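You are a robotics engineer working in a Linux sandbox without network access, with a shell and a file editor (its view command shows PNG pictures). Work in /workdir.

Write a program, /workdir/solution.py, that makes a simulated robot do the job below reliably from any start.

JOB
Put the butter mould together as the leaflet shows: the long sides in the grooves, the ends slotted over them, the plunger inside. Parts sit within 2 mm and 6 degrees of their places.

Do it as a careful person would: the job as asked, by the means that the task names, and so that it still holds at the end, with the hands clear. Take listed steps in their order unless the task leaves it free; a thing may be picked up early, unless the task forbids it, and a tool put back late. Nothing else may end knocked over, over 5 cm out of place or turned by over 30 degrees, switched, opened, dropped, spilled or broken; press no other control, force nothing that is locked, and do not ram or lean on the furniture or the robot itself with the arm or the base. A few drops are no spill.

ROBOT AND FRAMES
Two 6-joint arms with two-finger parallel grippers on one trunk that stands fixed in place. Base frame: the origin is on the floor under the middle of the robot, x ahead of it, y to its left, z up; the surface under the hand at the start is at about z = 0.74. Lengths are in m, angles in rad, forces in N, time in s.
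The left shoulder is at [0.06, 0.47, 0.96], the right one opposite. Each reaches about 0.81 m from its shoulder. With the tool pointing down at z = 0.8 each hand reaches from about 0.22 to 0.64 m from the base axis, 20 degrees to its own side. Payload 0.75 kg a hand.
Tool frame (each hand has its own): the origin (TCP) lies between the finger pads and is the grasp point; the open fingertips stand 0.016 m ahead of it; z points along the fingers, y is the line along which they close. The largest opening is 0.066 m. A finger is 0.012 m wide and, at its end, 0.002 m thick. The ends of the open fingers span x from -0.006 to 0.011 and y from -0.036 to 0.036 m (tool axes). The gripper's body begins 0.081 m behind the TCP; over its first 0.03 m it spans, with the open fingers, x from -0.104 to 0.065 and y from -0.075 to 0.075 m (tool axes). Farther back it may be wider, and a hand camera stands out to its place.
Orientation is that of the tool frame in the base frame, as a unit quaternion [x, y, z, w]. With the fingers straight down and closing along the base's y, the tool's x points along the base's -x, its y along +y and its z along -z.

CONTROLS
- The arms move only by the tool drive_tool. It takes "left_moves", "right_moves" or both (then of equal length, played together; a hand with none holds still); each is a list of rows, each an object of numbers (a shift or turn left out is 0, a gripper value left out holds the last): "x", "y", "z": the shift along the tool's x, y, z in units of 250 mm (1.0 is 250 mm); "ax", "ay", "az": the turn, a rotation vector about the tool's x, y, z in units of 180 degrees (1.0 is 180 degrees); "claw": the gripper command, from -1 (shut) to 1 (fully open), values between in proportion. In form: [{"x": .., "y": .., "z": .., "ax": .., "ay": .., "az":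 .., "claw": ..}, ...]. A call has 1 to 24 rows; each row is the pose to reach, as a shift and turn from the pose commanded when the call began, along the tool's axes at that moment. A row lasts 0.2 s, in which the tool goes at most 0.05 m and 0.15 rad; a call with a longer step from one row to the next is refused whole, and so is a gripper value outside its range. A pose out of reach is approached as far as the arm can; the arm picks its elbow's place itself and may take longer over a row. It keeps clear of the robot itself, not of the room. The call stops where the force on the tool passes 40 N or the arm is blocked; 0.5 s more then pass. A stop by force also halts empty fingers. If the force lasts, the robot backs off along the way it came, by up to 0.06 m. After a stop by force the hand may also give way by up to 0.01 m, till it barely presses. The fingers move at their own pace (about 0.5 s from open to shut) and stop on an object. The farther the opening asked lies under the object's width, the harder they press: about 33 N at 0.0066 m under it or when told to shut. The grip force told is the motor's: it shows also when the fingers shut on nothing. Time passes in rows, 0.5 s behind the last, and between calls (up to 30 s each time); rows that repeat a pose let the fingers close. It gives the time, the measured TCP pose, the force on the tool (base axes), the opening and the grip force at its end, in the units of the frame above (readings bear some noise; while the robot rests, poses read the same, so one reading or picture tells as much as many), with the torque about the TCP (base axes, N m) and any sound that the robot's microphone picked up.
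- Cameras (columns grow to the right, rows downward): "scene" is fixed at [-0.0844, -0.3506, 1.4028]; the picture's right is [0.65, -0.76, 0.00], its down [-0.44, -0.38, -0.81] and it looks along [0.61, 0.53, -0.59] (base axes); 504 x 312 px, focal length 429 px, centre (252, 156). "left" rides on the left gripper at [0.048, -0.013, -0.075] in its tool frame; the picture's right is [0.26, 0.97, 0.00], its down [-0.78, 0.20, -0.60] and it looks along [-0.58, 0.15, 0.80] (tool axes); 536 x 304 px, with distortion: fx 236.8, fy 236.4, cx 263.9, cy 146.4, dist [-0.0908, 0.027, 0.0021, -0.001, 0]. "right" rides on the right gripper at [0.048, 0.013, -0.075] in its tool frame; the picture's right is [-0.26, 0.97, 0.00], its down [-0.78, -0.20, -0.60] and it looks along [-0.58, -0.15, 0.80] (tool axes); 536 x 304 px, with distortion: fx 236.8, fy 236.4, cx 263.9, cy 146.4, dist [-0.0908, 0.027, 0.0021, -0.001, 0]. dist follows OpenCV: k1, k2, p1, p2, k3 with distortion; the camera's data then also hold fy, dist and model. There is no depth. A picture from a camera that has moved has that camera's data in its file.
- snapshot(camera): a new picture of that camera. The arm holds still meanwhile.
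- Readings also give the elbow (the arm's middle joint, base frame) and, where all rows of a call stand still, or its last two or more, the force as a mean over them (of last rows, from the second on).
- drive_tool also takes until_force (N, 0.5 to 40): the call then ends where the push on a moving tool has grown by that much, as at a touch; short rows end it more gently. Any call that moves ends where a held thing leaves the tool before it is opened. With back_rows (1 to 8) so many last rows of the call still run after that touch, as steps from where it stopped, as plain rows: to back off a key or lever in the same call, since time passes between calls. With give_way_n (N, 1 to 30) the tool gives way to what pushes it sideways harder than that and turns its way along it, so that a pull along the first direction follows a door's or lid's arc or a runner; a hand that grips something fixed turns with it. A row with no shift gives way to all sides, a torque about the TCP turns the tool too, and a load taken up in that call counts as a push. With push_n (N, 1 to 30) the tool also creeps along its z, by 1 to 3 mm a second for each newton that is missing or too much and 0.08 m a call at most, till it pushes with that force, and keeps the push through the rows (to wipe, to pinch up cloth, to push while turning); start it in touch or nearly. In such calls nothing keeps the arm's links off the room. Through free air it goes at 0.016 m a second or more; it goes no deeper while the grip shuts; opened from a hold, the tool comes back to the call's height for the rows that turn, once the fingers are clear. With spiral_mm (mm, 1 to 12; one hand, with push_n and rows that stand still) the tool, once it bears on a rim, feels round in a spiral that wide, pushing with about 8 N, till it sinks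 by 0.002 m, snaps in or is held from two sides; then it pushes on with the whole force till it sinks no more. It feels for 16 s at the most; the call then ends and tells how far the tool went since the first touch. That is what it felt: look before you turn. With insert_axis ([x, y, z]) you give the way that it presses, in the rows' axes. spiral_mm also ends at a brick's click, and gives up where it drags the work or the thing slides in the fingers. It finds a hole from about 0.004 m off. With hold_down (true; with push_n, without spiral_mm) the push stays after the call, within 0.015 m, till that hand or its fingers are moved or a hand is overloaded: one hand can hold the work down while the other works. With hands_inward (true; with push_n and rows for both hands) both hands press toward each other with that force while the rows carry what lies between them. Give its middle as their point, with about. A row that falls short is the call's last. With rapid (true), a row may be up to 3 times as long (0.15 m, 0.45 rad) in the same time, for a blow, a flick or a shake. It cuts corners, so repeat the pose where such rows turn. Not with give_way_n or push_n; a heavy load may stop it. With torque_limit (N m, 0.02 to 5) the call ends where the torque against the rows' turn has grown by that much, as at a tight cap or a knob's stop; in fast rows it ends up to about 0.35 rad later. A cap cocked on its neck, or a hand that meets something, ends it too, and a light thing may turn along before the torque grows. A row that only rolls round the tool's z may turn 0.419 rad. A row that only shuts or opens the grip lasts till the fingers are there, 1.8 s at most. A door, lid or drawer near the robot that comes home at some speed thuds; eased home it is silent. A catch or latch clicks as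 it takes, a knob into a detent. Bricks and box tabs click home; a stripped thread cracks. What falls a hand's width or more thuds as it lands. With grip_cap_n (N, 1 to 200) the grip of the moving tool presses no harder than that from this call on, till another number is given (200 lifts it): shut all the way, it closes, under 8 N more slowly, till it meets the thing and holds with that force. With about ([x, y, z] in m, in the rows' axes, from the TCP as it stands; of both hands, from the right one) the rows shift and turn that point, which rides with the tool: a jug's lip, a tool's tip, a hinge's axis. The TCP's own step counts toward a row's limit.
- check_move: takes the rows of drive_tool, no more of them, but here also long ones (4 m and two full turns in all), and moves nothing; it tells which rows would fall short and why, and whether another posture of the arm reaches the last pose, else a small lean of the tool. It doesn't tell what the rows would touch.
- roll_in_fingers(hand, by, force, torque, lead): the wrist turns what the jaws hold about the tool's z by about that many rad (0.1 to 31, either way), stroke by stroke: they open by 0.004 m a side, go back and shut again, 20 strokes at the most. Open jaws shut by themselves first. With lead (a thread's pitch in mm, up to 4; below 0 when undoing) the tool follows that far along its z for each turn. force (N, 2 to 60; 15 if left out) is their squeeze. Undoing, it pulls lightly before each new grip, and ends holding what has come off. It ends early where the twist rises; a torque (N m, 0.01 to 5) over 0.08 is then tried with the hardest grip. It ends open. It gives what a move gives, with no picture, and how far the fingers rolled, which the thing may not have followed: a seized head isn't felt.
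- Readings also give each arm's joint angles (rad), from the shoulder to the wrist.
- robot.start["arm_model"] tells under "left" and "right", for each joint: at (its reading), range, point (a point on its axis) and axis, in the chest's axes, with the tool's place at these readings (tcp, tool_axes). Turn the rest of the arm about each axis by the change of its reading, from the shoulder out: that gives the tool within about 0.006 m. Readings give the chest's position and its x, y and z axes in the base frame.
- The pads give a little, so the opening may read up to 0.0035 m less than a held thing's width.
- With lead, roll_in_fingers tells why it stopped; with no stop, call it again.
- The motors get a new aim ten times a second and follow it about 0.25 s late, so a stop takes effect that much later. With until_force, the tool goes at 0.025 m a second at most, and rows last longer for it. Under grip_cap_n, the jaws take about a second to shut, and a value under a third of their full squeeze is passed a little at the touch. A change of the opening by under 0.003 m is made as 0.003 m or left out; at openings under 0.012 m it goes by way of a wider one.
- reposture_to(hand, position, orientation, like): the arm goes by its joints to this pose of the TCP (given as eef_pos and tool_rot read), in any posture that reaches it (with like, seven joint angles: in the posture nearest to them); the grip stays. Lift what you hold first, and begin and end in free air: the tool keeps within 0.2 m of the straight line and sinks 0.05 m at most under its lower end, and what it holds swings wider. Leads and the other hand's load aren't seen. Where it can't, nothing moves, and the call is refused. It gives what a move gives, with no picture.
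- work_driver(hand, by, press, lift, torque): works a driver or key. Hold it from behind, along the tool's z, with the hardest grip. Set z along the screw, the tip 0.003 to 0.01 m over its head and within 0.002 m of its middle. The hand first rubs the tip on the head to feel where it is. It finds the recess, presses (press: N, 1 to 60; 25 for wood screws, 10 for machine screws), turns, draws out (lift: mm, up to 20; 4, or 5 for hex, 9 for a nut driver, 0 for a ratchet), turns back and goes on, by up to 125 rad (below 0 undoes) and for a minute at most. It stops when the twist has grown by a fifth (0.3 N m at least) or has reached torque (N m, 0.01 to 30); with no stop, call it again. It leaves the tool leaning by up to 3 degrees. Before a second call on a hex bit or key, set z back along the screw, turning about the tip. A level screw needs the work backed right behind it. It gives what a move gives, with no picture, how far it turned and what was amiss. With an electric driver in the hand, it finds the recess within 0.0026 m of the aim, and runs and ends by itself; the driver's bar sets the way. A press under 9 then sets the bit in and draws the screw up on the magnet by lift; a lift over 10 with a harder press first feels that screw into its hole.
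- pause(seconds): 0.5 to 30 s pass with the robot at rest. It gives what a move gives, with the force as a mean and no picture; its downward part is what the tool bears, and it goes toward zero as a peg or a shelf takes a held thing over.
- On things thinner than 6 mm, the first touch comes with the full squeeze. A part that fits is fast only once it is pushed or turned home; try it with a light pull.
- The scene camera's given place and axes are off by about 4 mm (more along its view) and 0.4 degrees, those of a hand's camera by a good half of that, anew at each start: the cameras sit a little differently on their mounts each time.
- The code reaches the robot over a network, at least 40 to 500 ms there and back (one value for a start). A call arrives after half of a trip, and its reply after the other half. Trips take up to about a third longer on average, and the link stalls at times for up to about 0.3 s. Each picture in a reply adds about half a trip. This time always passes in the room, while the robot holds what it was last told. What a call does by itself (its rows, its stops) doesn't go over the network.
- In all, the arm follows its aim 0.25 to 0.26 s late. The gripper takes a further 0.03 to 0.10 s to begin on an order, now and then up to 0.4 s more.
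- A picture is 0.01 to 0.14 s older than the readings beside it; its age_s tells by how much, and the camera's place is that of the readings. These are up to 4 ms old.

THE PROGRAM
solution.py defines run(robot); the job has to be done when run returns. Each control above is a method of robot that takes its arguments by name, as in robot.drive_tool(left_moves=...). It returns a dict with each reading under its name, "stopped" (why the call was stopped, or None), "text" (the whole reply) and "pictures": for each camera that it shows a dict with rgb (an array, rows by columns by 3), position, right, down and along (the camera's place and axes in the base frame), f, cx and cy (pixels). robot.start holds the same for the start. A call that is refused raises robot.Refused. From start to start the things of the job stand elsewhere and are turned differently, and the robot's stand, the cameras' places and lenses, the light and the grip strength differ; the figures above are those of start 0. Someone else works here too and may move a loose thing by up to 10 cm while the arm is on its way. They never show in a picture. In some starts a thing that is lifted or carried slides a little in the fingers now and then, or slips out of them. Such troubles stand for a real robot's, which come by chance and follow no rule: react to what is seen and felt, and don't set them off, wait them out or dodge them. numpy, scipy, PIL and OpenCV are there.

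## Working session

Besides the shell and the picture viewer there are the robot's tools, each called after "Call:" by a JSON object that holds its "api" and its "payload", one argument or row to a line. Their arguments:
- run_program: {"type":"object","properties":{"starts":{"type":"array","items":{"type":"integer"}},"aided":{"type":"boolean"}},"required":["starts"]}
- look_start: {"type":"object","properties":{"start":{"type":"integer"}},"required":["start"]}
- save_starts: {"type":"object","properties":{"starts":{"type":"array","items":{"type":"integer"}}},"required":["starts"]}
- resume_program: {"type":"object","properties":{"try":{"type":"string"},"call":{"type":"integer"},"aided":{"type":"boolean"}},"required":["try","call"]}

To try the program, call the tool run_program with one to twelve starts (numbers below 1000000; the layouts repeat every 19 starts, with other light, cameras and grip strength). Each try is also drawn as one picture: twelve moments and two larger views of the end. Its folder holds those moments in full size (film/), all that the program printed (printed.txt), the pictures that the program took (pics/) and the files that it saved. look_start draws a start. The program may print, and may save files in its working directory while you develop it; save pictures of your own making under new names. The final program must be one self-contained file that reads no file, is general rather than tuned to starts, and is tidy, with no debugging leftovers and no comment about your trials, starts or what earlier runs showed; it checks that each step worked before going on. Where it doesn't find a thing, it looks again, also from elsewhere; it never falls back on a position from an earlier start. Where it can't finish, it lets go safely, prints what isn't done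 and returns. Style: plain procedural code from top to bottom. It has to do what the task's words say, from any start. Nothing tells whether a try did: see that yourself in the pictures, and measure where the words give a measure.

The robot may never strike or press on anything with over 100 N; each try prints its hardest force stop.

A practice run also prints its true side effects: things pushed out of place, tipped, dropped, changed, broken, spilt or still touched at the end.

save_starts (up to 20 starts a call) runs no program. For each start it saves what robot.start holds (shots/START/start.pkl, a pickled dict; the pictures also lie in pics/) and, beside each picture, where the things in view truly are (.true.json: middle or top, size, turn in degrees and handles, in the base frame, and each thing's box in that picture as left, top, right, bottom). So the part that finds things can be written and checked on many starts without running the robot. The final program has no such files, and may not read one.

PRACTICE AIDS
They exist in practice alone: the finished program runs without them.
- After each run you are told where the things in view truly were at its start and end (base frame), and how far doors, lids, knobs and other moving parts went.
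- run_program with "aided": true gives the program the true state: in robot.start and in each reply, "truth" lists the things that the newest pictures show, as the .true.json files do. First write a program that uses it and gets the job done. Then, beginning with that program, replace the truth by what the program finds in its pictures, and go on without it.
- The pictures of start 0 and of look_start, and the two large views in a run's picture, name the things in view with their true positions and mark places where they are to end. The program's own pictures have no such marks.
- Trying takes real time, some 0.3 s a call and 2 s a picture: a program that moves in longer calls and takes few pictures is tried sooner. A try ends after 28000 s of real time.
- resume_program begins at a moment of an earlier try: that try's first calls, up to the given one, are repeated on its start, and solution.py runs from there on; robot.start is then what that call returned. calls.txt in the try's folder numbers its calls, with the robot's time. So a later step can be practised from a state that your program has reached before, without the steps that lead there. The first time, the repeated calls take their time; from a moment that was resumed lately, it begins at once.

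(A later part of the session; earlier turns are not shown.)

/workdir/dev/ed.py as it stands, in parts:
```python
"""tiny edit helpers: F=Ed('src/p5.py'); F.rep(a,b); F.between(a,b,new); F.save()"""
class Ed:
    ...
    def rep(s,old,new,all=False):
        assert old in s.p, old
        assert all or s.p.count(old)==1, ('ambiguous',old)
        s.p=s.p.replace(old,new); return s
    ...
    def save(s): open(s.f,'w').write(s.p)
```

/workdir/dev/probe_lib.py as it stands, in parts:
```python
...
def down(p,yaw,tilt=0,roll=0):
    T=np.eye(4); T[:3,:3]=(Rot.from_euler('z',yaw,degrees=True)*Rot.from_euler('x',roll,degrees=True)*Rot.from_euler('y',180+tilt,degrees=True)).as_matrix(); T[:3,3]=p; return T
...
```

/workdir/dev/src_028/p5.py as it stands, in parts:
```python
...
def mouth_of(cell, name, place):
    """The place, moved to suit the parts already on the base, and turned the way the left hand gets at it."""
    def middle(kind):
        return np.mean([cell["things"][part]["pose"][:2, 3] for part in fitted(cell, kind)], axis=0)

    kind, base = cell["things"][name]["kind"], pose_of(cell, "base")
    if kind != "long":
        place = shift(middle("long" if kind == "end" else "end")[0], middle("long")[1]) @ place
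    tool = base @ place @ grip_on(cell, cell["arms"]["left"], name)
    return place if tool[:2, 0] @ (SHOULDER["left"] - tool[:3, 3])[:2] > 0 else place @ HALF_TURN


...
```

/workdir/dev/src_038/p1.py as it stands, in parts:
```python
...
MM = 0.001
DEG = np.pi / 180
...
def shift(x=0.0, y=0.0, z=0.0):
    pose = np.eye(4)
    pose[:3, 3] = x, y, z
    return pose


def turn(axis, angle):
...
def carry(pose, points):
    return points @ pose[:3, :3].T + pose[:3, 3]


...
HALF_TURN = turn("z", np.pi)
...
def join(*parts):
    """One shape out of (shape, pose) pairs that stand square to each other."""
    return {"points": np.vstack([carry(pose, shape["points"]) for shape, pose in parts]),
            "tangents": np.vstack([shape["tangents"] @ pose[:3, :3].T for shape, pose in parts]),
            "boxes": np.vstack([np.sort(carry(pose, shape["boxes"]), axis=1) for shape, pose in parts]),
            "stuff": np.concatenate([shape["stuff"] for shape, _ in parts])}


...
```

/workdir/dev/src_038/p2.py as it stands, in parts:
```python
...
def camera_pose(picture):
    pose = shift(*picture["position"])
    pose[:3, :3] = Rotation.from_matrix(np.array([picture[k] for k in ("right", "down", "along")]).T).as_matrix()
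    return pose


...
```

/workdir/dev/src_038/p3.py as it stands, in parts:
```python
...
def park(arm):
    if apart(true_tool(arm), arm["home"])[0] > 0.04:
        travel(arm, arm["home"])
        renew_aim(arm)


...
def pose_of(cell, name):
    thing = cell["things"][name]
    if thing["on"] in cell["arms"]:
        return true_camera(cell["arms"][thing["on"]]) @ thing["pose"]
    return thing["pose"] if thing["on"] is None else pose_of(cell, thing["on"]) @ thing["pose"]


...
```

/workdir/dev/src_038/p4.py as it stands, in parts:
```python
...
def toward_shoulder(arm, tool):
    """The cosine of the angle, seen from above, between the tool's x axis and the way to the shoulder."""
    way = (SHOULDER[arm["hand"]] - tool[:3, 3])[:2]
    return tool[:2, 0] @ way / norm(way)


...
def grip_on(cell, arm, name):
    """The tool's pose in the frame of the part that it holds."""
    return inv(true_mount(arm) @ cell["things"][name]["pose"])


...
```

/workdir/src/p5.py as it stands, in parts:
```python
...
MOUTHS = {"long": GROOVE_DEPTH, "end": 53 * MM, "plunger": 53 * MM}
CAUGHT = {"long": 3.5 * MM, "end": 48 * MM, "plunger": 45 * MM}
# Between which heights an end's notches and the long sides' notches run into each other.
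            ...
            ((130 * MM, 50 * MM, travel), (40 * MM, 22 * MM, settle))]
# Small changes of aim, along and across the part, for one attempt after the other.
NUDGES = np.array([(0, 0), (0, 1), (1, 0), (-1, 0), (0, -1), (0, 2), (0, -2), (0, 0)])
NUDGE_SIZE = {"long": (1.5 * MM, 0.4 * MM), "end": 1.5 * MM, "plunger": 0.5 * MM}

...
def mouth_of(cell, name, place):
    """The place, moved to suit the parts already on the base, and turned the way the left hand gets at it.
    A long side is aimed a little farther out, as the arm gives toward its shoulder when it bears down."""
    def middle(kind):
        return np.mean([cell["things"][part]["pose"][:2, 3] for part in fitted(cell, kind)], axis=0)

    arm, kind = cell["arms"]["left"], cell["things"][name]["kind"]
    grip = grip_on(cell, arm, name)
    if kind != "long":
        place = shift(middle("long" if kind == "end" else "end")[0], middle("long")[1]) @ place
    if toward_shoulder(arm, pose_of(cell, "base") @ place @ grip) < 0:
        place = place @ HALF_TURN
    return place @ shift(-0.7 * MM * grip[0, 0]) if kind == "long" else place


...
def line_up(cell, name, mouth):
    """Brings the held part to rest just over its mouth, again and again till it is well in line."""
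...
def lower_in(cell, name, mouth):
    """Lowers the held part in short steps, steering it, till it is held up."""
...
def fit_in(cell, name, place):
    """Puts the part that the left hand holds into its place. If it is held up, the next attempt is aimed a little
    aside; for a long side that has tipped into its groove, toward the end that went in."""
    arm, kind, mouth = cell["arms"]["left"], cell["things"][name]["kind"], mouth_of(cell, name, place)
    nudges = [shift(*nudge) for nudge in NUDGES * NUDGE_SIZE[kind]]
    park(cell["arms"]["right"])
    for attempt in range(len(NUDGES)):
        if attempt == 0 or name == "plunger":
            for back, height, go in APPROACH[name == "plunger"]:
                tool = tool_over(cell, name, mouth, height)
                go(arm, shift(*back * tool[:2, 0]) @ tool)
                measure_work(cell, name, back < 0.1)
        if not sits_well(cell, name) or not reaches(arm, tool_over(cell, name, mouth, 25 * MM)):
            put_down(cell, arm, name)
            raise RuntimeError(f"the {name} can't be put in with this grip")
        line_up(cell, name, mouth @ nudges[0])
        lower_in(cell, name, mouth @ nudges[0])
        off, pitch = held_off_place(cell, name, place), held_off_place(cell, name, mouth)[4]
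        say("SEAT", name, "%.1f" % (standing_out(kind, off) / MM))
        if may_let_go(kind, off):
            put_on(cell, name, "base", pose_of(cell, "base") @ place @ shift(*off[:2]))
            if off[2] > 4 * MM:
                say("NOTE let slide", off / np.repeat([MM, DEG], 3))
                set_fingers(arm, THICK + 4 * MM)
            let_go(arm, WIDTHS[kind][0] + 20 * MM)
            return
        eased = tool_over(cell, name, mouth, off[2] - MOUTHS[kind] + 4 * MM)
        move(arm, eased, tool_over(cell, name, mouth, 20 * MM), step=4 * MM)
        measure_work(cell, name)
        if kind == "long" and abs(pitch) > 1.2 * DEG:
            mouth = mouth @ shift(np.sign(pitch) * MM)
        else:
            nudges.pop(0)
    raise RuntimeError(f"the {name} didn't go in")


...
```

View /workdir/dev/z1.png

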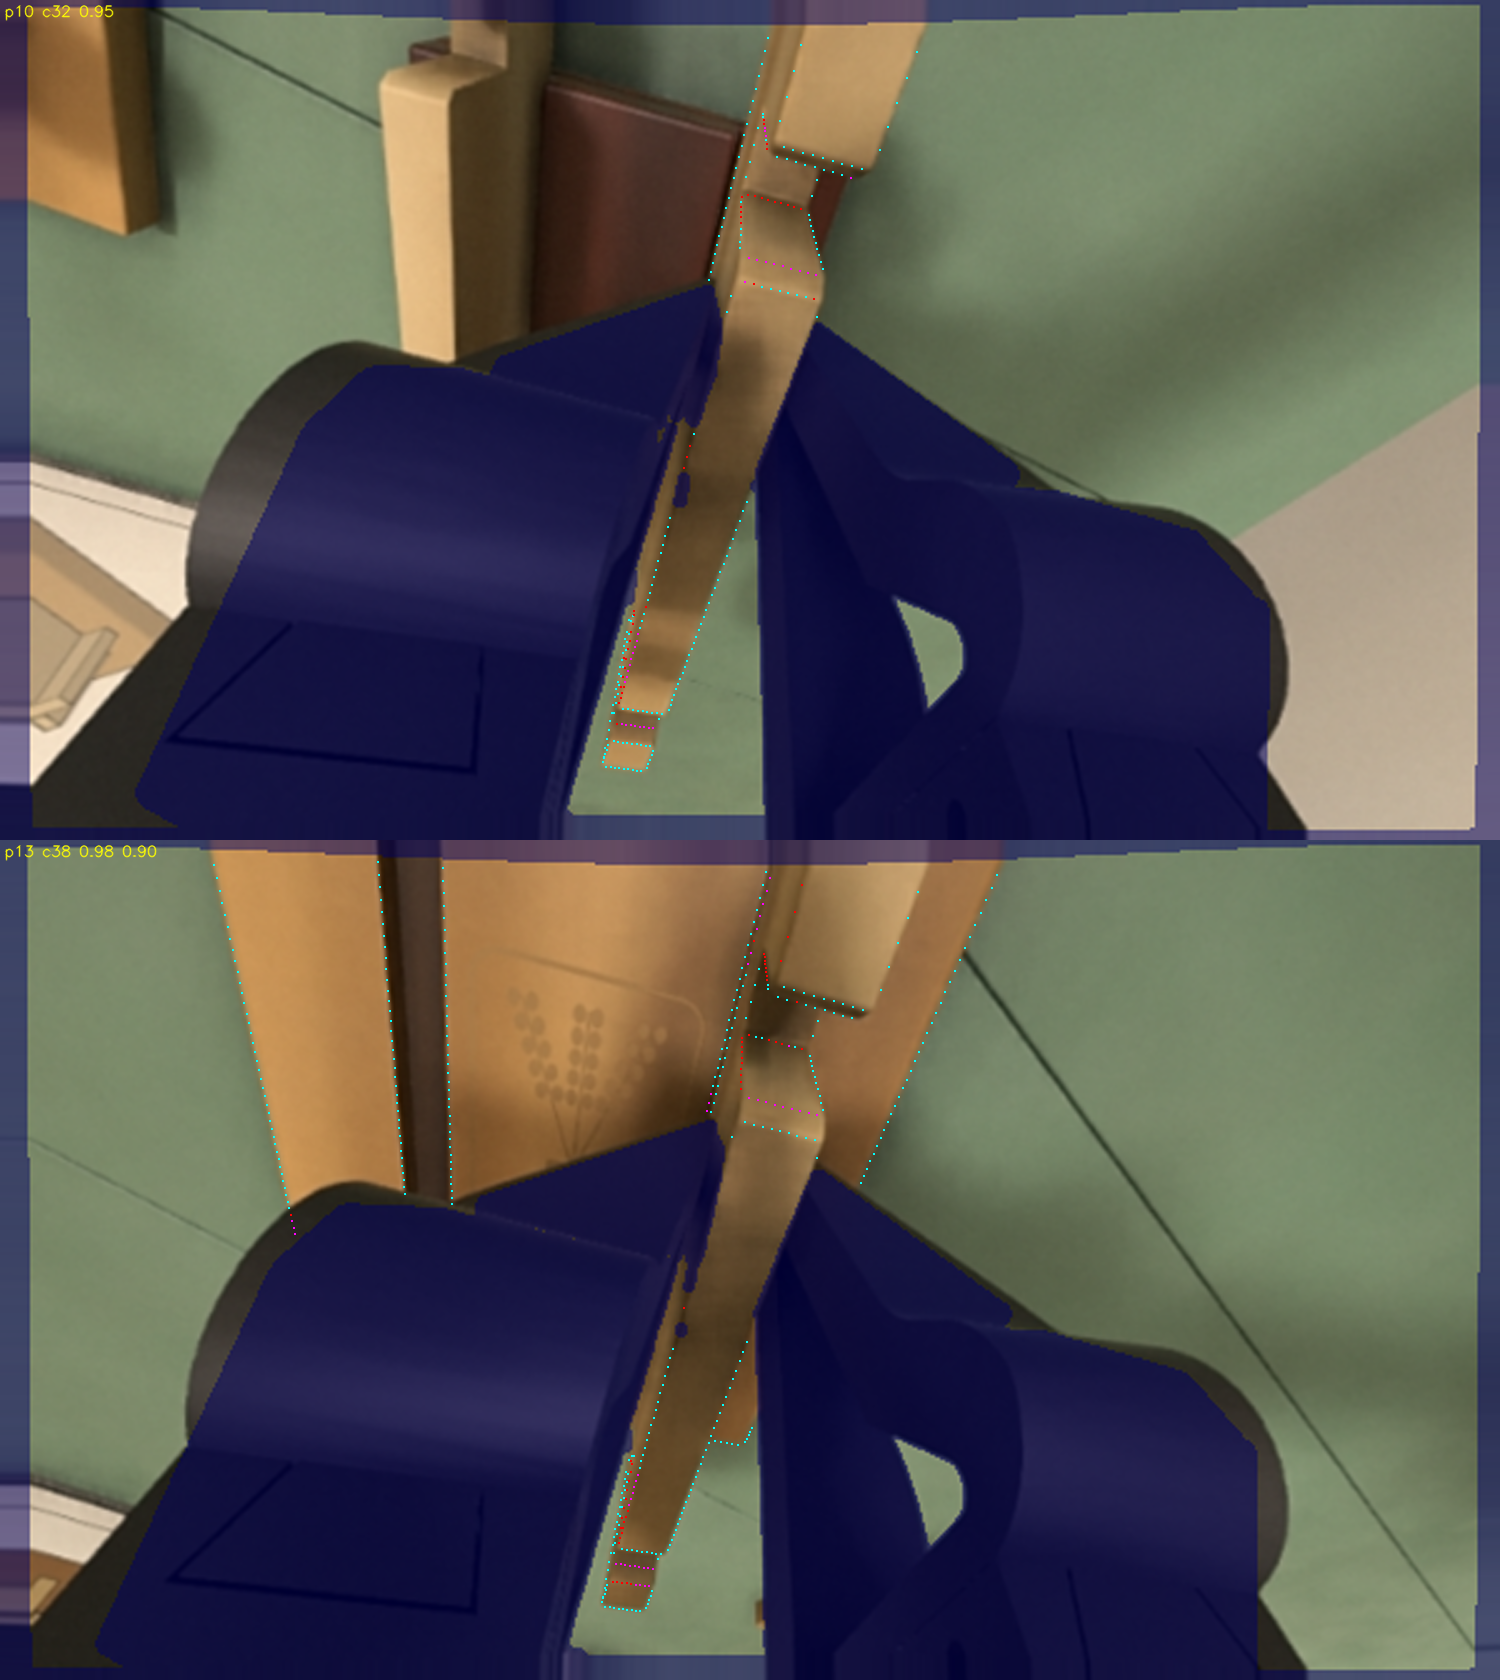

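```bash
cd /workdir; cat > dev/t_rel4.py <<'EOF'
"longs: error (true-est) of the board relative to the base, per picture of the approach; x+ = toward the shoulder"
import sys,pickle,re,glob,os
exec(''.join(open('/workdir/src/p%d.py'%i).read() for i in (1,2,3)))
np.set_printoptions(linewidth=220,suppress=True,precision=1)
rows=[]
for d in sorted(sum((glob.glob('/workdir/runs/%s_start*'%p) for p in sys.argv[1:]),[])):
    L={e['n']:e for e in pickle.load(open(d+'/log.pkl','rb'))}
    cur=None
    for l in open(d+'/dbg.txt'):
        w=l.split()
        if w[2]=='CHECKPOINT': cur=None
        if w[2]=='CHECKPOINT' and w[3]=='fit_in' and w[4]=='long': cur=[]; rows.append((d[-11:],cur))
        if cur is None or w[2]!='part': 
            if w[2]=='DOWN': cur=None
            continue
        e=L[int(w[1][1:])]; F=e['fits']
        if len(F)<2: continue
        base,board=F[0]['fit']['pose'],F[-1]['fit']['pose']
        T=e['truth']; b=[t for t in T if t['name']=='butter mould base']
        if not b: continue
        B=shift(*b[0]['centre'])@turn('z',b[0]['yaw']*DEG)@shift(z=-.011); cam=camera_pose(e['picture'])
        if (cam@base)[:2,0]@B[:2,0]<0: B=B@HALF_TURN
        est=carry(inv(base)@board,np.array([0,0,.03]))
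        tr=min((carry(inv(B),np.array(t['centre'])) for t in T if t['name']=='long mould side'),key=lambda p:norm(p-est))
        s=np.sign(inv(base)[0,3]); cur.append(((tr-est)*[s,s,1]/MM,np.sqrt(F[0]['fit']['spread'][0,0])/MM,np.sqrt(F[0]['spread'][0,0])/MM))
for d,c in rows:
    if len(c)>2: print(d,'x',np.array([x[0][0] for x in c]),'z',np.array([x[0][2] for x in c]),'sd',np.array([x[1] for x in c[:3]]))
R=[c for d,c in rows if len(c)>2]
np.set_printoptions(precision=2)
for k in (0,1,2,-1): A=np.array([c[k][0] for c in R]); print(k,A.mean(0),A.std(0))
EOF
python dev/t_rel4.py 035 038 | cut -c1-200
```

```text
035_start38 x [0.4 1.4 0.4 0.4 0.2] z [-0.5  0.6  0.9  0.6  1.5] sd [0.1 0.1 0.2]
035_start38 x [ 0.3  0.3  0.5 -0.  -0.4  0.2  0.8  0.9  0.9  0.9] z [-0.6  0.5 -0.1  0.1 -0.   0.2  0.2 -0.2 -0.6 -0.6] sd [0.1 0.1 0.2]
035_start39 x [0.4 0.8 1.3 0.7] z [-1.1 -1.  -0.7 -1. ] sd [0.1 0.1 0.7]
035_start39 x [0.8 0.8 0.3] z [0.5 0.6 0.9] sd [0.1 0.1 0.1]
035_start40 x [0.7 1.7 1.9 2.3 2.4 1.8] z [ 0.2 -0.2  0.5 -0.   0.6  0.1] sd [0.1 0.1 0.6]
035_start40 x [1.1 1.6 1.1 1.7 0.7 1.3 1.6] z [ 0.  -0.2  0.5 -0.   0.4  0.   0.4] sd [0.1 0.1 0.1]
035_start43 x [-0.3 -0.3 -0.6 -0.6 -1.  -1.  -0.7] z [0.8 1.1 1.2 1.9 1.1 1.2 2. ] sd [0.1 0.1 0.2]
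035_start43 x [-0.   0.1 -0.8 -1.1 -1.3 -0.7 -0.5 -0.9 -0.5 -1.1] z [1.9 1.7 1.2 1.5 1.5 1.7 1.3 1.2 0.9 1.7] sd [0.1 0.1 0.2]
035_start43 x [-0.5  0.2 -0.6 -0.4 -0.6] z [1.2 1.1 1.3 1.2 1.4] sd [0.1 0.1 0.2]
035_start43 x [-1.3 -0.9 -2.1 -1.4 -1.7 -1.3 -1.2] z [ 0.4 -0.7 -0.3 -0.2 -0.4 -0.4 -0.3] sd [0.1 0.1 0.8]
035_start45 x [1.3 1.  1.4] z [0.6 0.5 0.6] sd [0.1 0.1 0.7]
035_start45 x [1.5 0.8 1.6 1.9] z [0.1 0.4 0.6 0.7] sd [0.1 0.1 0.1]
035_start46 x [0.9 1.1 2.  1.9 1.7 2.6] z [-0.2  0.3  0.5  0.5  0.7  0.3] sd [0.1 0.1 0.8]
035_start46 x [0.5 1.3 2.2 2.3] z [-0.1  0.2  0.3  0.3] sd [0.3 0.3 1.1]
035_start46 x [ 0.5  0.5  0.4 -0.4] z [-0.6  0.4 -0.1 -0.3] sd [0.1 0.1 0.1]
035_start47 x [ 1.2  1.2  0.2  0.1 -0.  -0.1] z [1.1 1.7 1.  1.3 1.9 2. ] sd [0.1 0.1 0.2]
035_start47 x [ 0.1  0.7  0.9 -0.3 -0.3  0.  -0.2  0.2] z [-0.3  0.4  0.3  0.   0.1  0.2  0.3 -0.4] sd [0.1 0.1 0.3]
035_start48 x [0.7 0.5 1.4 0.9 0.4] z [-1.1 -0.1 -0.8 -0.4 -0.6] sd [0.1 0.1 0.8]
035_start48 x [ 0.8  0.7 -0.  -0.5  0.4] z [-0.6 -0.   0.2  0.6 -0.1] sd [0.1 0.1 0.1]
035_start49 x [1.9 1.9 2.4] z [0.1 0.4 0.5] sd [0.1 0.1 0.7]
035_start49 x [1.  1.5 1.3] z [-0.  -0.1  0.3] sd [0.1 0.1 0.1]
035_start51 x [-0.2  0.3  1.4  1.8  1.2  0.8  1.3  1.4] z [-0.1  0.6  0.7  0.5  0.5  0.4 -0.1  0.8] sd [0.1 0.1 0.7]
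035_start51 x [0.6 0.7 0.7 0.6 0.4 0.5 0.8 0.8 0.6 1. ] z [-1.  -0.3 -0.6  0.3 -0.4 -0.   0.1  0.3 -0.5  0.1] sd [0.1 0.1 0.1]
035_start52 x [0.5 0.2 1. ] z [-0.3  0.1 -0.1] sd [0.1 0.1 0.7]
035_start52 x [1.1 1.1 0.2 0.7 0.7 0.1 0.2] z [0.6 0.6 0.7 1.  1.4 0.7 0.6] sd [0.1 0.1 0.1]
035_start54 x [1.1 0.6 2.4 1.5 2.  2.3] z [-0.   0.1  0.   0.2  0.6  0.6] sd [0.1 0.1 0.7]
035_start54 x [1.3 0.5 0.4 1.  0.4] z [-0.7 -0.6 -0.2 -0.4 -0.6] sd [0.1 0.1 0.1]
38_start100 x [ 0.2  0.8 -0.6 -0.3 -0.3 -0.1] z [1.2 1.3 1.  1.6 1.7 2.1] sd [0.1 0.1 0.2]
38_start100 x [-0.1 -0.6 -0.8 -0.9] z [-0.2  0.3  0.  -0.4] sd [0.1 0.1 0.7]
38_start101 x [1.3 0.9 2.  1.5 1.8 1.5 1.7] z [-1.   0.4  0.4  0.5  0.6  0.4  0.2] sd [0.1 0.1 0.8]
38_start101 x [0.9 0.3 0.3 0.6] z [0.3 0.4 0.3 0.5] sd [0.1 0.1 0.1]
38_start102 x [0.2 0.6 1.8 1.  2. ] z [-0.4  0.1  0.4 -0.   0.2] sd [0.1 0.1 0.7]
38_start102 x [1.1 1.3 0.9 1.1 1.3 1.3] z [0.4 0.3 0.7 0.7 0.5 0.9] sd [0.1 0.1 0.1]
38_start103 x [0.4 0.8 1.4 1.7] z [ 0.9 -0.5 -0.4 -0. ] sd [0.1 0.1 0.7]
38_start103 x [0.2 0.9 0.9 0.5 0.1] z [ 0.5 -0.6  0.4  0.2  0.2] sd [0.1 0.1 0.1]
38_start104 x [ 0.9  1.   0.1 -0.   0.1 -0.4 -0.4  0.2] z [1.1 0.9 0.8 1.7 1.2 1.7 1.9 1.5] sd [0.2 0.1 0.2]
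38_start104 x [-0.5  0.7  0.3 -0.2] z [ 0.6 -0.2 -0.  -0.5] sd [0.1 0.1 0.2]
38_start105 x [1.2 0.5 2.4 2.1 2.7 2.4 2.7] z [ 0.3 -0.2  0.6  0.6  0.7  0.1  0. ] sd [0.1 0.2 1. ]
38_start105 x [ 0.4  0.6  0.9  0.6 -0.1  0.8 -0. ] z [ 0.1 -0.4 -0.2 -0.4  0.1 -0.2  0.4] sd [0.1 0.1 0.1]
38_start106 x [2.2 1.4 3.1] z [0.5 0.6 0.7] sd [0.1 0.1 0.7]
38_start106 x [1.3 0.8 1.9] z [0.4 0.1 0.2] sd [0.1 0.1 0.7]
38_start106 x [0.9 0.3 0.4 0.4 0.6 0.2] z [ 0.1  0.1  0.5 -0.2 -0.1 -0.1] sd [0.1 0.1 0.1]
38_start107 x [-0.3  0.4  0.3  0.8  0.9  1.1  1.2] z [-0.1 -0.1  0.1 -0.4  0.3 -0.  -0.5] sd [0.1 0.1 0.7]
38_start107 x [0.1 0.7 0.3 0.3 0.1] z [-0.2  0.4  0.1  0.2 -0.1] sd [0.1 0.1 0.1]
38_start108 x [-0.   0.4 -0.3  0.5  0.8  0.9  0.9] z [-0.8 -0.2 -0.  -0.6 -0.1 -0.2 -0.1] sd [0.1 0.1 0.8]
38_start108 x [0.5 0.7 0.2 0.4 0.6 0.1 0.7 0.1] z [ 0.3 -0.1 -0.1  0.1  0.4  0.5  0.1  0.1] sd [0.1 0.1 0.1]
38_start109 x [-0.5  0.   1. ] z [-0.5  0.1 -0.1] sd [0.1 0.1 0.7]
38_start109 x [0.2 0.1 0.6] z [ 0.6  0.4 -0. ] sd [0.1 0.1 0.1]
38_start110 x [ 0.5  1.   0.8 -0.1] z [1.2 1.7 1.8 2. ] sd [0.2 0.1 0.2]
38_start110 x [ 0.2 -0.1  0.2 -0. ] z [ 0.2 -0.3  0.4 -0.1] sd [0.5 0.3 0.3]
38_start111 x [1.  0.6 1.5] z [-0.2  0.1  0.6] sd [0.1 0.1 0.8]
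38_start111 x [1.4 0.7 0.9 1.2] z [-0.1  0.5 -0.3 -0.1] sd [0.1 0.1 0.1]
0 [ 0.57 -0.    0.11] [0.66 0.99 0.65]
1 [0.67 0.03 0.25] [0.54 0.79 0.57]
2 [0.81 0.02 0.33] [0.98 0.73 0.52]
-1 [0.8  0.01 0.35] [1.01 0.75 0.74]
```

```bash
cd /workdir; sed -e "s|cur.append(((tr-est)\*\[s,s,1\]/MM,|g=carry(inv(F[0]['guess'])@board,np.array([0,0,.03])); cur.append(((tr-est)*[s,s,1]/MM,(tr-g)*[s,s,1]/MM,to_vector(inv(F[0]['guess'])@base)*[s,s,1,s,s,1]/np.repeat([MM,DEG],3),|" dev/t_rel4.py | sed '/^for d,c in rows/,$d' > dev/t_rel5.py; cat >> dev/t_rel5.py <<'EOF'
np.set_printoptions(precision=2)
R=[(d,c) for d,c in rows if len(c)>2]
for hid in (1,0):
    S=[(d,c) for d,c in R if (c[2][3]>.45)==hid]
    if hid:
        for d,c in S: print(d,'app2 %.1f guess %.1f fit %.1f'%(c[1][0][0],c[2][1][0],c[2][0][0]),'step',c[2][2],'sd %.2f prior %.2f'%c[2][3:])
    A=np.array([(c[1][0][0],c[2][1][0],c[2][0][0],c[-1][0][0]) for d,c in S]); print('hidden' if hid else 'seen',len(S),A.mean(0),A.std(0))
EOF
python dev/t_rel5.py 031 035 038
```

```text
031_start23 app2 0.0 guess 0.4 fit 1.3 step [ 1.13  1.01 -0.04 -0.01 -0.21 -0.16] sd 1.03 prior 1.97
031_start25 app2 0.4 guess 0.7 fit 1.5 step [ 0.83  0.52  0.16 -0.19 -0.11 -0.02] sd 0.85 prior 1.80
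031_start26 app2 0.5 guess 0.8 fit 1.4 step [ 0.71  0.66 -0.08 -0.02 -0.09 -0.11] sd 0.74 prior 2.04
031_start27 app2 1.1 guess 1.3 fit 1.5 step [ 0.33 -1.34  0.1  -0.23 -0.07 -0.03] sd 0.67 prior 1.84
031_start29 app2 0.8 guess 1.7 fit 2.2 step [ 0.64  0.41  0.24 -0.11 -0.09 -0.03] sd 0.72 prior 1.78
031_start30 app2 0.1 guess 0.8 fit 1.3 step [ 0.66 -0.76 -0.32 -0.24 -0.09 -0.02] sd 0.74 prior 1.83
031_start32 app2 1.2 guess 0.3 fit 0.7 step [ 0.67 -0.46 -0.54 -0.39 -0.19 -0.08] sd 0.65 prior 2.06
031_start36 app2 0.5 guess 1.0 fit 1.3 step [ 0.29  0.06 -0.28 -0.11 -0.   -0.11] sd 0.70 prior 1.93
031_start37 app2 0.1 guess 1.1 fit 1.1 step [ 0.08 -0.69 -0.4  -0.3  -0.03 -0.06] sd 0.66 prior 2.04
035_start39 app2 0.8 guess 0.9 fit 1.3 step [ 0.53  0.4  -1.2  -0.36 -0.15 -0.04] sd 0.69 prior 2.11
035_start40 app2 1.7 guess 1.6 fit 1.9 step [ 0.27 -0.42  0.07 -0.13 -0.03  0.02] sd 0.62 prior 2.14
035_start43 app2 -0.9 guess -1.3 fit -2.1 step [-0.73  1.02 -0.38  0.1   0.04 -0.18] sd 0.83 prior 1.90
035_start45 app2 1.0 guess 0.7 fit 1.4 step [ 0.92  0.34  0.08 -0.13 -0.12 -0.03] sd 0.70 prior 1.84
035_start46 app2 1.1 guess 1.5 fit 2.0 step [ 0.62 -0.7   0.06 -0.21 -0.12  0.01] sd 0.75 prior 1.80
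035_start46 app2 1.3 guess 1.9 fit 2.2 step [ 0.43 -0.39 -0.03 -0.09 -0.05 -0.02] sd 1.14 prior 1.68
035_start48 app2 0.5 guess 1.2 fit 1.4 step [ 0.36  0.23  0.01  0.04 -0.1  -0.03] sd 0.84 prior 1.79
035_start49 app2 1.9 guess 1.9 fit 2.4 step [ 0.62 -0.26 -0.01 -0.21 -0.1  -0.01] sd 0.68 prior 1.81
035_start51 app2 0.3 guess 1.2 fit 1.4 step [ 0.47 -0.12 -0.1  -0.35 -0.18 -0.09] sd 0.71 prior 2.03
035_start52 app2 0.2 guess 0.7 fit 1.0 step [ 0.36 -0.92 -0.32 -0.38 -0.09 -0.01] sd 0.65 prior 2.11
035_start54 app2 0.6 guess 1.9 fit 2.4 step [ 0.66 -0.12 -0.18 -0.12 -0.1  -0.03] sd 0.70 prior 1.86
38_start100 app2 -0.6 guess -0.6 fit -0.8 step [-0.18  0.59 -0.14  0.05  0.   -0.11] sd 0.73 prior 1.86
38_start101 app2 0.9 guess 1.4 fit 2.0 step [ 0.78  0.53 -0.08 -0.22 -0.13 -0.04] sd 0.83 prior 1.81
38_start102 app2 0.6 guess 1.4 fit 1.8 step [ 0.44  0.7   0.17 -0.14 -0.04 -0.03] sd 0.72 prior 2.09
38_start103 app2 0.8 guess 0.9 fit 1.4 step [ 0.57 -1.62 -0.06 -0.2  -0.1  -0.  ] sd 0.73 prior 1.86
38_start105 app2 0.5 guess 1.6 fit 2.4 step [ 0.89 -0.14  0.49 -0.11 -0.07 -0.01] sd 0.97 prior 1.78
38_start106 app2 1.4 guess 2.7 fit 3.1 step [ 0.62 -0.13 -0.21 -0.21 -0.15 -0.03] sd 0.71 prior 1.76
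38_start106 app2 0.8 guess 1.4 fit 1.9 step [ 0.57 -0.07 -0.32 -0.1  -0.08  0.01] sd 0.65 prior 1.71
38_start107 app2 0.4 guess 0.5 fit 0.3 step [ 0.    0.74 -0.38 -0.33 -0.11 -0.04] sd 0.68 prior 1.96
38_start108 app2 0.4 guess -0.5 fit -0.3 step [ 0.37  0.14 -0.42 -0.42 -0.15 -0.18] sd 0.84 prior 2.03
38_start109 app2 0.0 guess 0.5 fit 1.0 step [ 0.56 -1.22 -0.15 -0.41 -0.1  -0.02] sd 0.72 prior 2.06
38_start111 app2 0.6 guess 0.7 fit 1.5 step [ 0.94 -0.04  0.29 -0.09 -0.16 -0.04] sd 0.83 prior 1.83
hidden 31 [0.61 0.97 1.35 1.46] [0.59 0.78 1.   0.89]
seen 45 [0.66 0.67 0.46 0.41] [0.5  0.61 0.59 0.71]
```

```bash
cd /workdir; for s in 106 108 100; do grep -E "HOVER|DOWN|END|SEAT" runs/038_start$s/dbg.txt | awk '/HOVER/{h=$0;b="";next} /SEAT/{if($4=="long"&&$NF>3&&$NF<5.3) print h b "\n" $0; next} {b=b"\n"$0}'; done | cut -c1-120
```

```text
c66 p24 HOVER 1 [ 0.06 -0.3   9.05 -0.   -0.02  0.02]
c67 p24 DOWN 5.0 [-0.28 -0.19  6.25 -0.11  0.    0.21] [0. 0.]
c68 p24 DOWN 1.0 [ 0.01  0.39  4.83 -0.1   0.    0.35] [0. 0.]
c70 p25 END [-0.44  0.95  4.67  0.14 -0.09  0.24]
c70 p25 SEAT long 1 4.8
c226 p80 HOVER 7 [ 0.46 -0.32 10.13  0.1  -0.31 -0.17]
c227 p80 DOWN 6.1 [-0.23  0.26  6.71  0.03 -0.07 -0.01] [0. 0.]
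c228 p80 DOWN 2.1 [-0.14 -0.02  5.79 -0.09 -0.04 -0.  ] [0. 0.]
c230 p81 END [-0.63  0.05  4.71  0.08 -0.09  0.03]
c230 p81 SEAT long 2 4.8
c51 p18 HOVER 9 [ 1.03 -0.51  8.9   0.13 -0.17 -0.27]
c52 p18 DOWN 4.9 [ 0.43 -0.86  5.47  0.11 -0.26 -0.22] [-0.52  0.  ]
c53 p18 DOWN 0.9 [ 0.27 -0.36  4.77  0.12 -0.26 -0.22] [-0.52  0.43]
c55 p19 END [ 0.74 -0.28  4.48  0.07 -0.16 -0.28]
c55 p19 SEAT long 2 4.7
c76 p24 HOVER 4 [-0.07  0.45  9.86 -0.08  0.02 -0.23]
c77 p24 DOWN 5.9 [-0.17  0.44  5.53 -0.05 -0.17 -0.2 ] [0. 0.]
c78 p24 DOWN 1.9 [-0.36  0.36  4.43 -0.05 -0.16 -0.2 ] [0. 0.]
c79 p24 DOWN -2.1 [-0.47  0.44  4.34  0.1  -0.14 -0.21] [0. 0.]
c81 p25 END [-0.16  0.45  4.28 -0.06 -0.1  -0.19]
c81 p25 SEAT long 1 4.4
c87 p28 HOVER 1 [ 0.08  0.14 10.32 -0.12  0.18  0.04]
c88 p28 DOWN 6.3 [-0.44 -0.54  6.9  -0.11  0.05  0.07] [0. 0.]
c89 p28 DOWN 2.3 [-0.62  0.    4.6  -0.11  0.06  0.07] [0. 0.]
c90 p28 DOWN -1.7 [-0.62  0.    4.5  -0.11  0.06  0.07] [0.31 0.  ]
c92 p29 END [-0.18  0.44  4.31 -0.18  0.14 -0.03]
c92 p29 SEAT long 1 4.5
```

```bash
cd /workdir; cat > /tmp/e4.py <<'EOF'
exec(open('/workdir/dev/ed.py').read())
e=Ed('src/p5.py')
e.rep('''# Small changes of aim, along and across the part, for one attempt after the other.
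NUDGES = np.array([(0, 0), (0, 1), (1, 0), (-1, 0), (0, -1), (0, 2), (0, -2), (0, 0)])
NUDGE_SIZE = {"long": (1.5 * MM, 0.4 * MM), "end": 1.5 * MM, "plunger": 0.5 * MM}''',
'''# The aim for one attempt after the other: along the part, outward from the shoulder, and across it. A long side
# that rests on its groove's far end tips and so shows it; one that doesn't tip is aimed farther out.
AROUND = MM * np.array([(0, 0), (0, 1), (0, -1), (1, 0), (-1, 0), (0, 2), (0, -2), (0, 0)])
AIMS = {"long": MM * np.array([(0.9, 0), (1.4, 0.4), (1.4, -0.4), (2.3, 0), (0.3, 0.5), (0.3, -0.5), (2.3, 0.6),
                               (2.3, -0.6)]),
        "end": 1.5 * AROUND, "plunger": 0.5 * AROUND}''')
e.rep('CAUGHT = {"long": 3.5 * MM','CAUGHT = {"long": 5 * MM')
e.rep('''turned the way the left hand gets at it.
    A long side is aimed a little farther out, as the arm gives toward its shoulder when it bears down."""''','''turned the way the left hand gets at it."""''')
e.rep('''    grip = grip_on(cell, arm, name)
    if kind != "long":''','''    if kind != "long":''')
e.rep('''    if toward_shoulder(arm, pose_of(cell, "base") @ place @ grip) < 0:
        place = place @ HALF_TURN
    return place @ shift(-0.7 * MM * grip[0, 0]) if kind == "long" else place
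''','''    tool = pose_of(cell, "base") @ place @ grip_on(cell, arm, name)
    return place if toward_shoulder(arm, tool) >= 0 else place @ HALF_TURN
''')
e.rep('''    nudges = [shift(*nudge) for nudge in NUDGES * NUDGE_SIZE[kind]]
    park(cell["arms"]["right"])
    for attempt in range(len(NUDGES)):''','''    aims = [shift(*aim) for aim in AIMS[kind] * -np.sign(grip_on(cell, arm, name)[0, 0])]
    park(cell["arms"]["right"])
    for attempt in range(len(aims)):''')
e.rep('line_up(cell, name, mouth @ nudges[0])','line_up(cell, name, mouth @ aims[0])')
e.rep('lower_in(cell, name, mouth @ nudges[0])','lower_in(cell, name, mouth @ aims[0])')
e.rep('nudges.pop(0)','aims.pop(0)')
e.save()
EOF
python /tmp/e4.py; grep -n "NUDGE" src/*.py; sed -n '/^def fit_in/,/^def view_mould/p' src/p5.py; dev/build.sh; cp -r src dev/src_039
```

```text
def fit_in(cell, name, place):
    """Puts the part that the left hand holds into its place. If it is held up, the next attempt is aimed a little
    aside; for a long side that has tipped into its groove, toward the end that went in."""
    arm, kind, mouth = cell["arms"]["left"], cell["things"][name]["kind"], mouth_of(cell, name, place)
    aims = [shift(*aim) for aim in AIMS[kind] * -np.sign(grip_on(cell, arm, name)[0, 0])]
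    park(cell["arms"]["right"])
    for attempt in range(len(aims)):
        if attempt == 0 or name == "plunger":
            for back, height, go in APPROACH[name == "plunger"]:
                tool = tool_over(cell, name, mouth, height)
                go(arm, shift(*back * tool[:2, 0]) @ tool)
                measure_work(cell, name, back < 0.1)
        if not sits_well(cell, name) or not reaches(arm, tool_over(cell, name, mouth, 25 * MM)):
            put_down(cell, arm, name)
            raise RuntimeError(f"the {name} can't be put in with this grip")
        line_up(cell, name, mouth @ aims[0])
        lower_in(cell, name, mouth @ aims[0])
        off, pitch = held_off_place(cell, name, place), held_off_place(cell, name, mouth)[4]
        say("SEAT", name, "%.1f" % (standing_out(kind, off) / MM))
        if may_let_go(kind, off):
            put_on(cell, name, "base", pose_of(cell, "base") @ place @ shift(*off[:2]))
            if off[2] > 4 * MM:
                say("NOTE let slide", off / np.repeat([MM, DEG], 3))
                set_fingers(arm, THICK + 4 * MM)
            let_go(arm, WIDTHS[kind][0] + 20 * MM)
            return
        eased = tool_over(cell, name, mouth, off[2] - MOUTHS[kind] + 4 * MM)
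        move(arm, eased, tool_over(cell, name, mouth, 20 * MM), step=4 * MM)
        measure_work(cell, name)
        if kind == "long" and abs(pitch) > 1.2 * DEG:
            mouth = mouth @ shift(np.sign(pitch) * MM)
        else:
            aims.pop(0)
    raise RuntimeError(f"the {name} didn't go in")


def view_mould(cell, swings):
1999 solution.py
```

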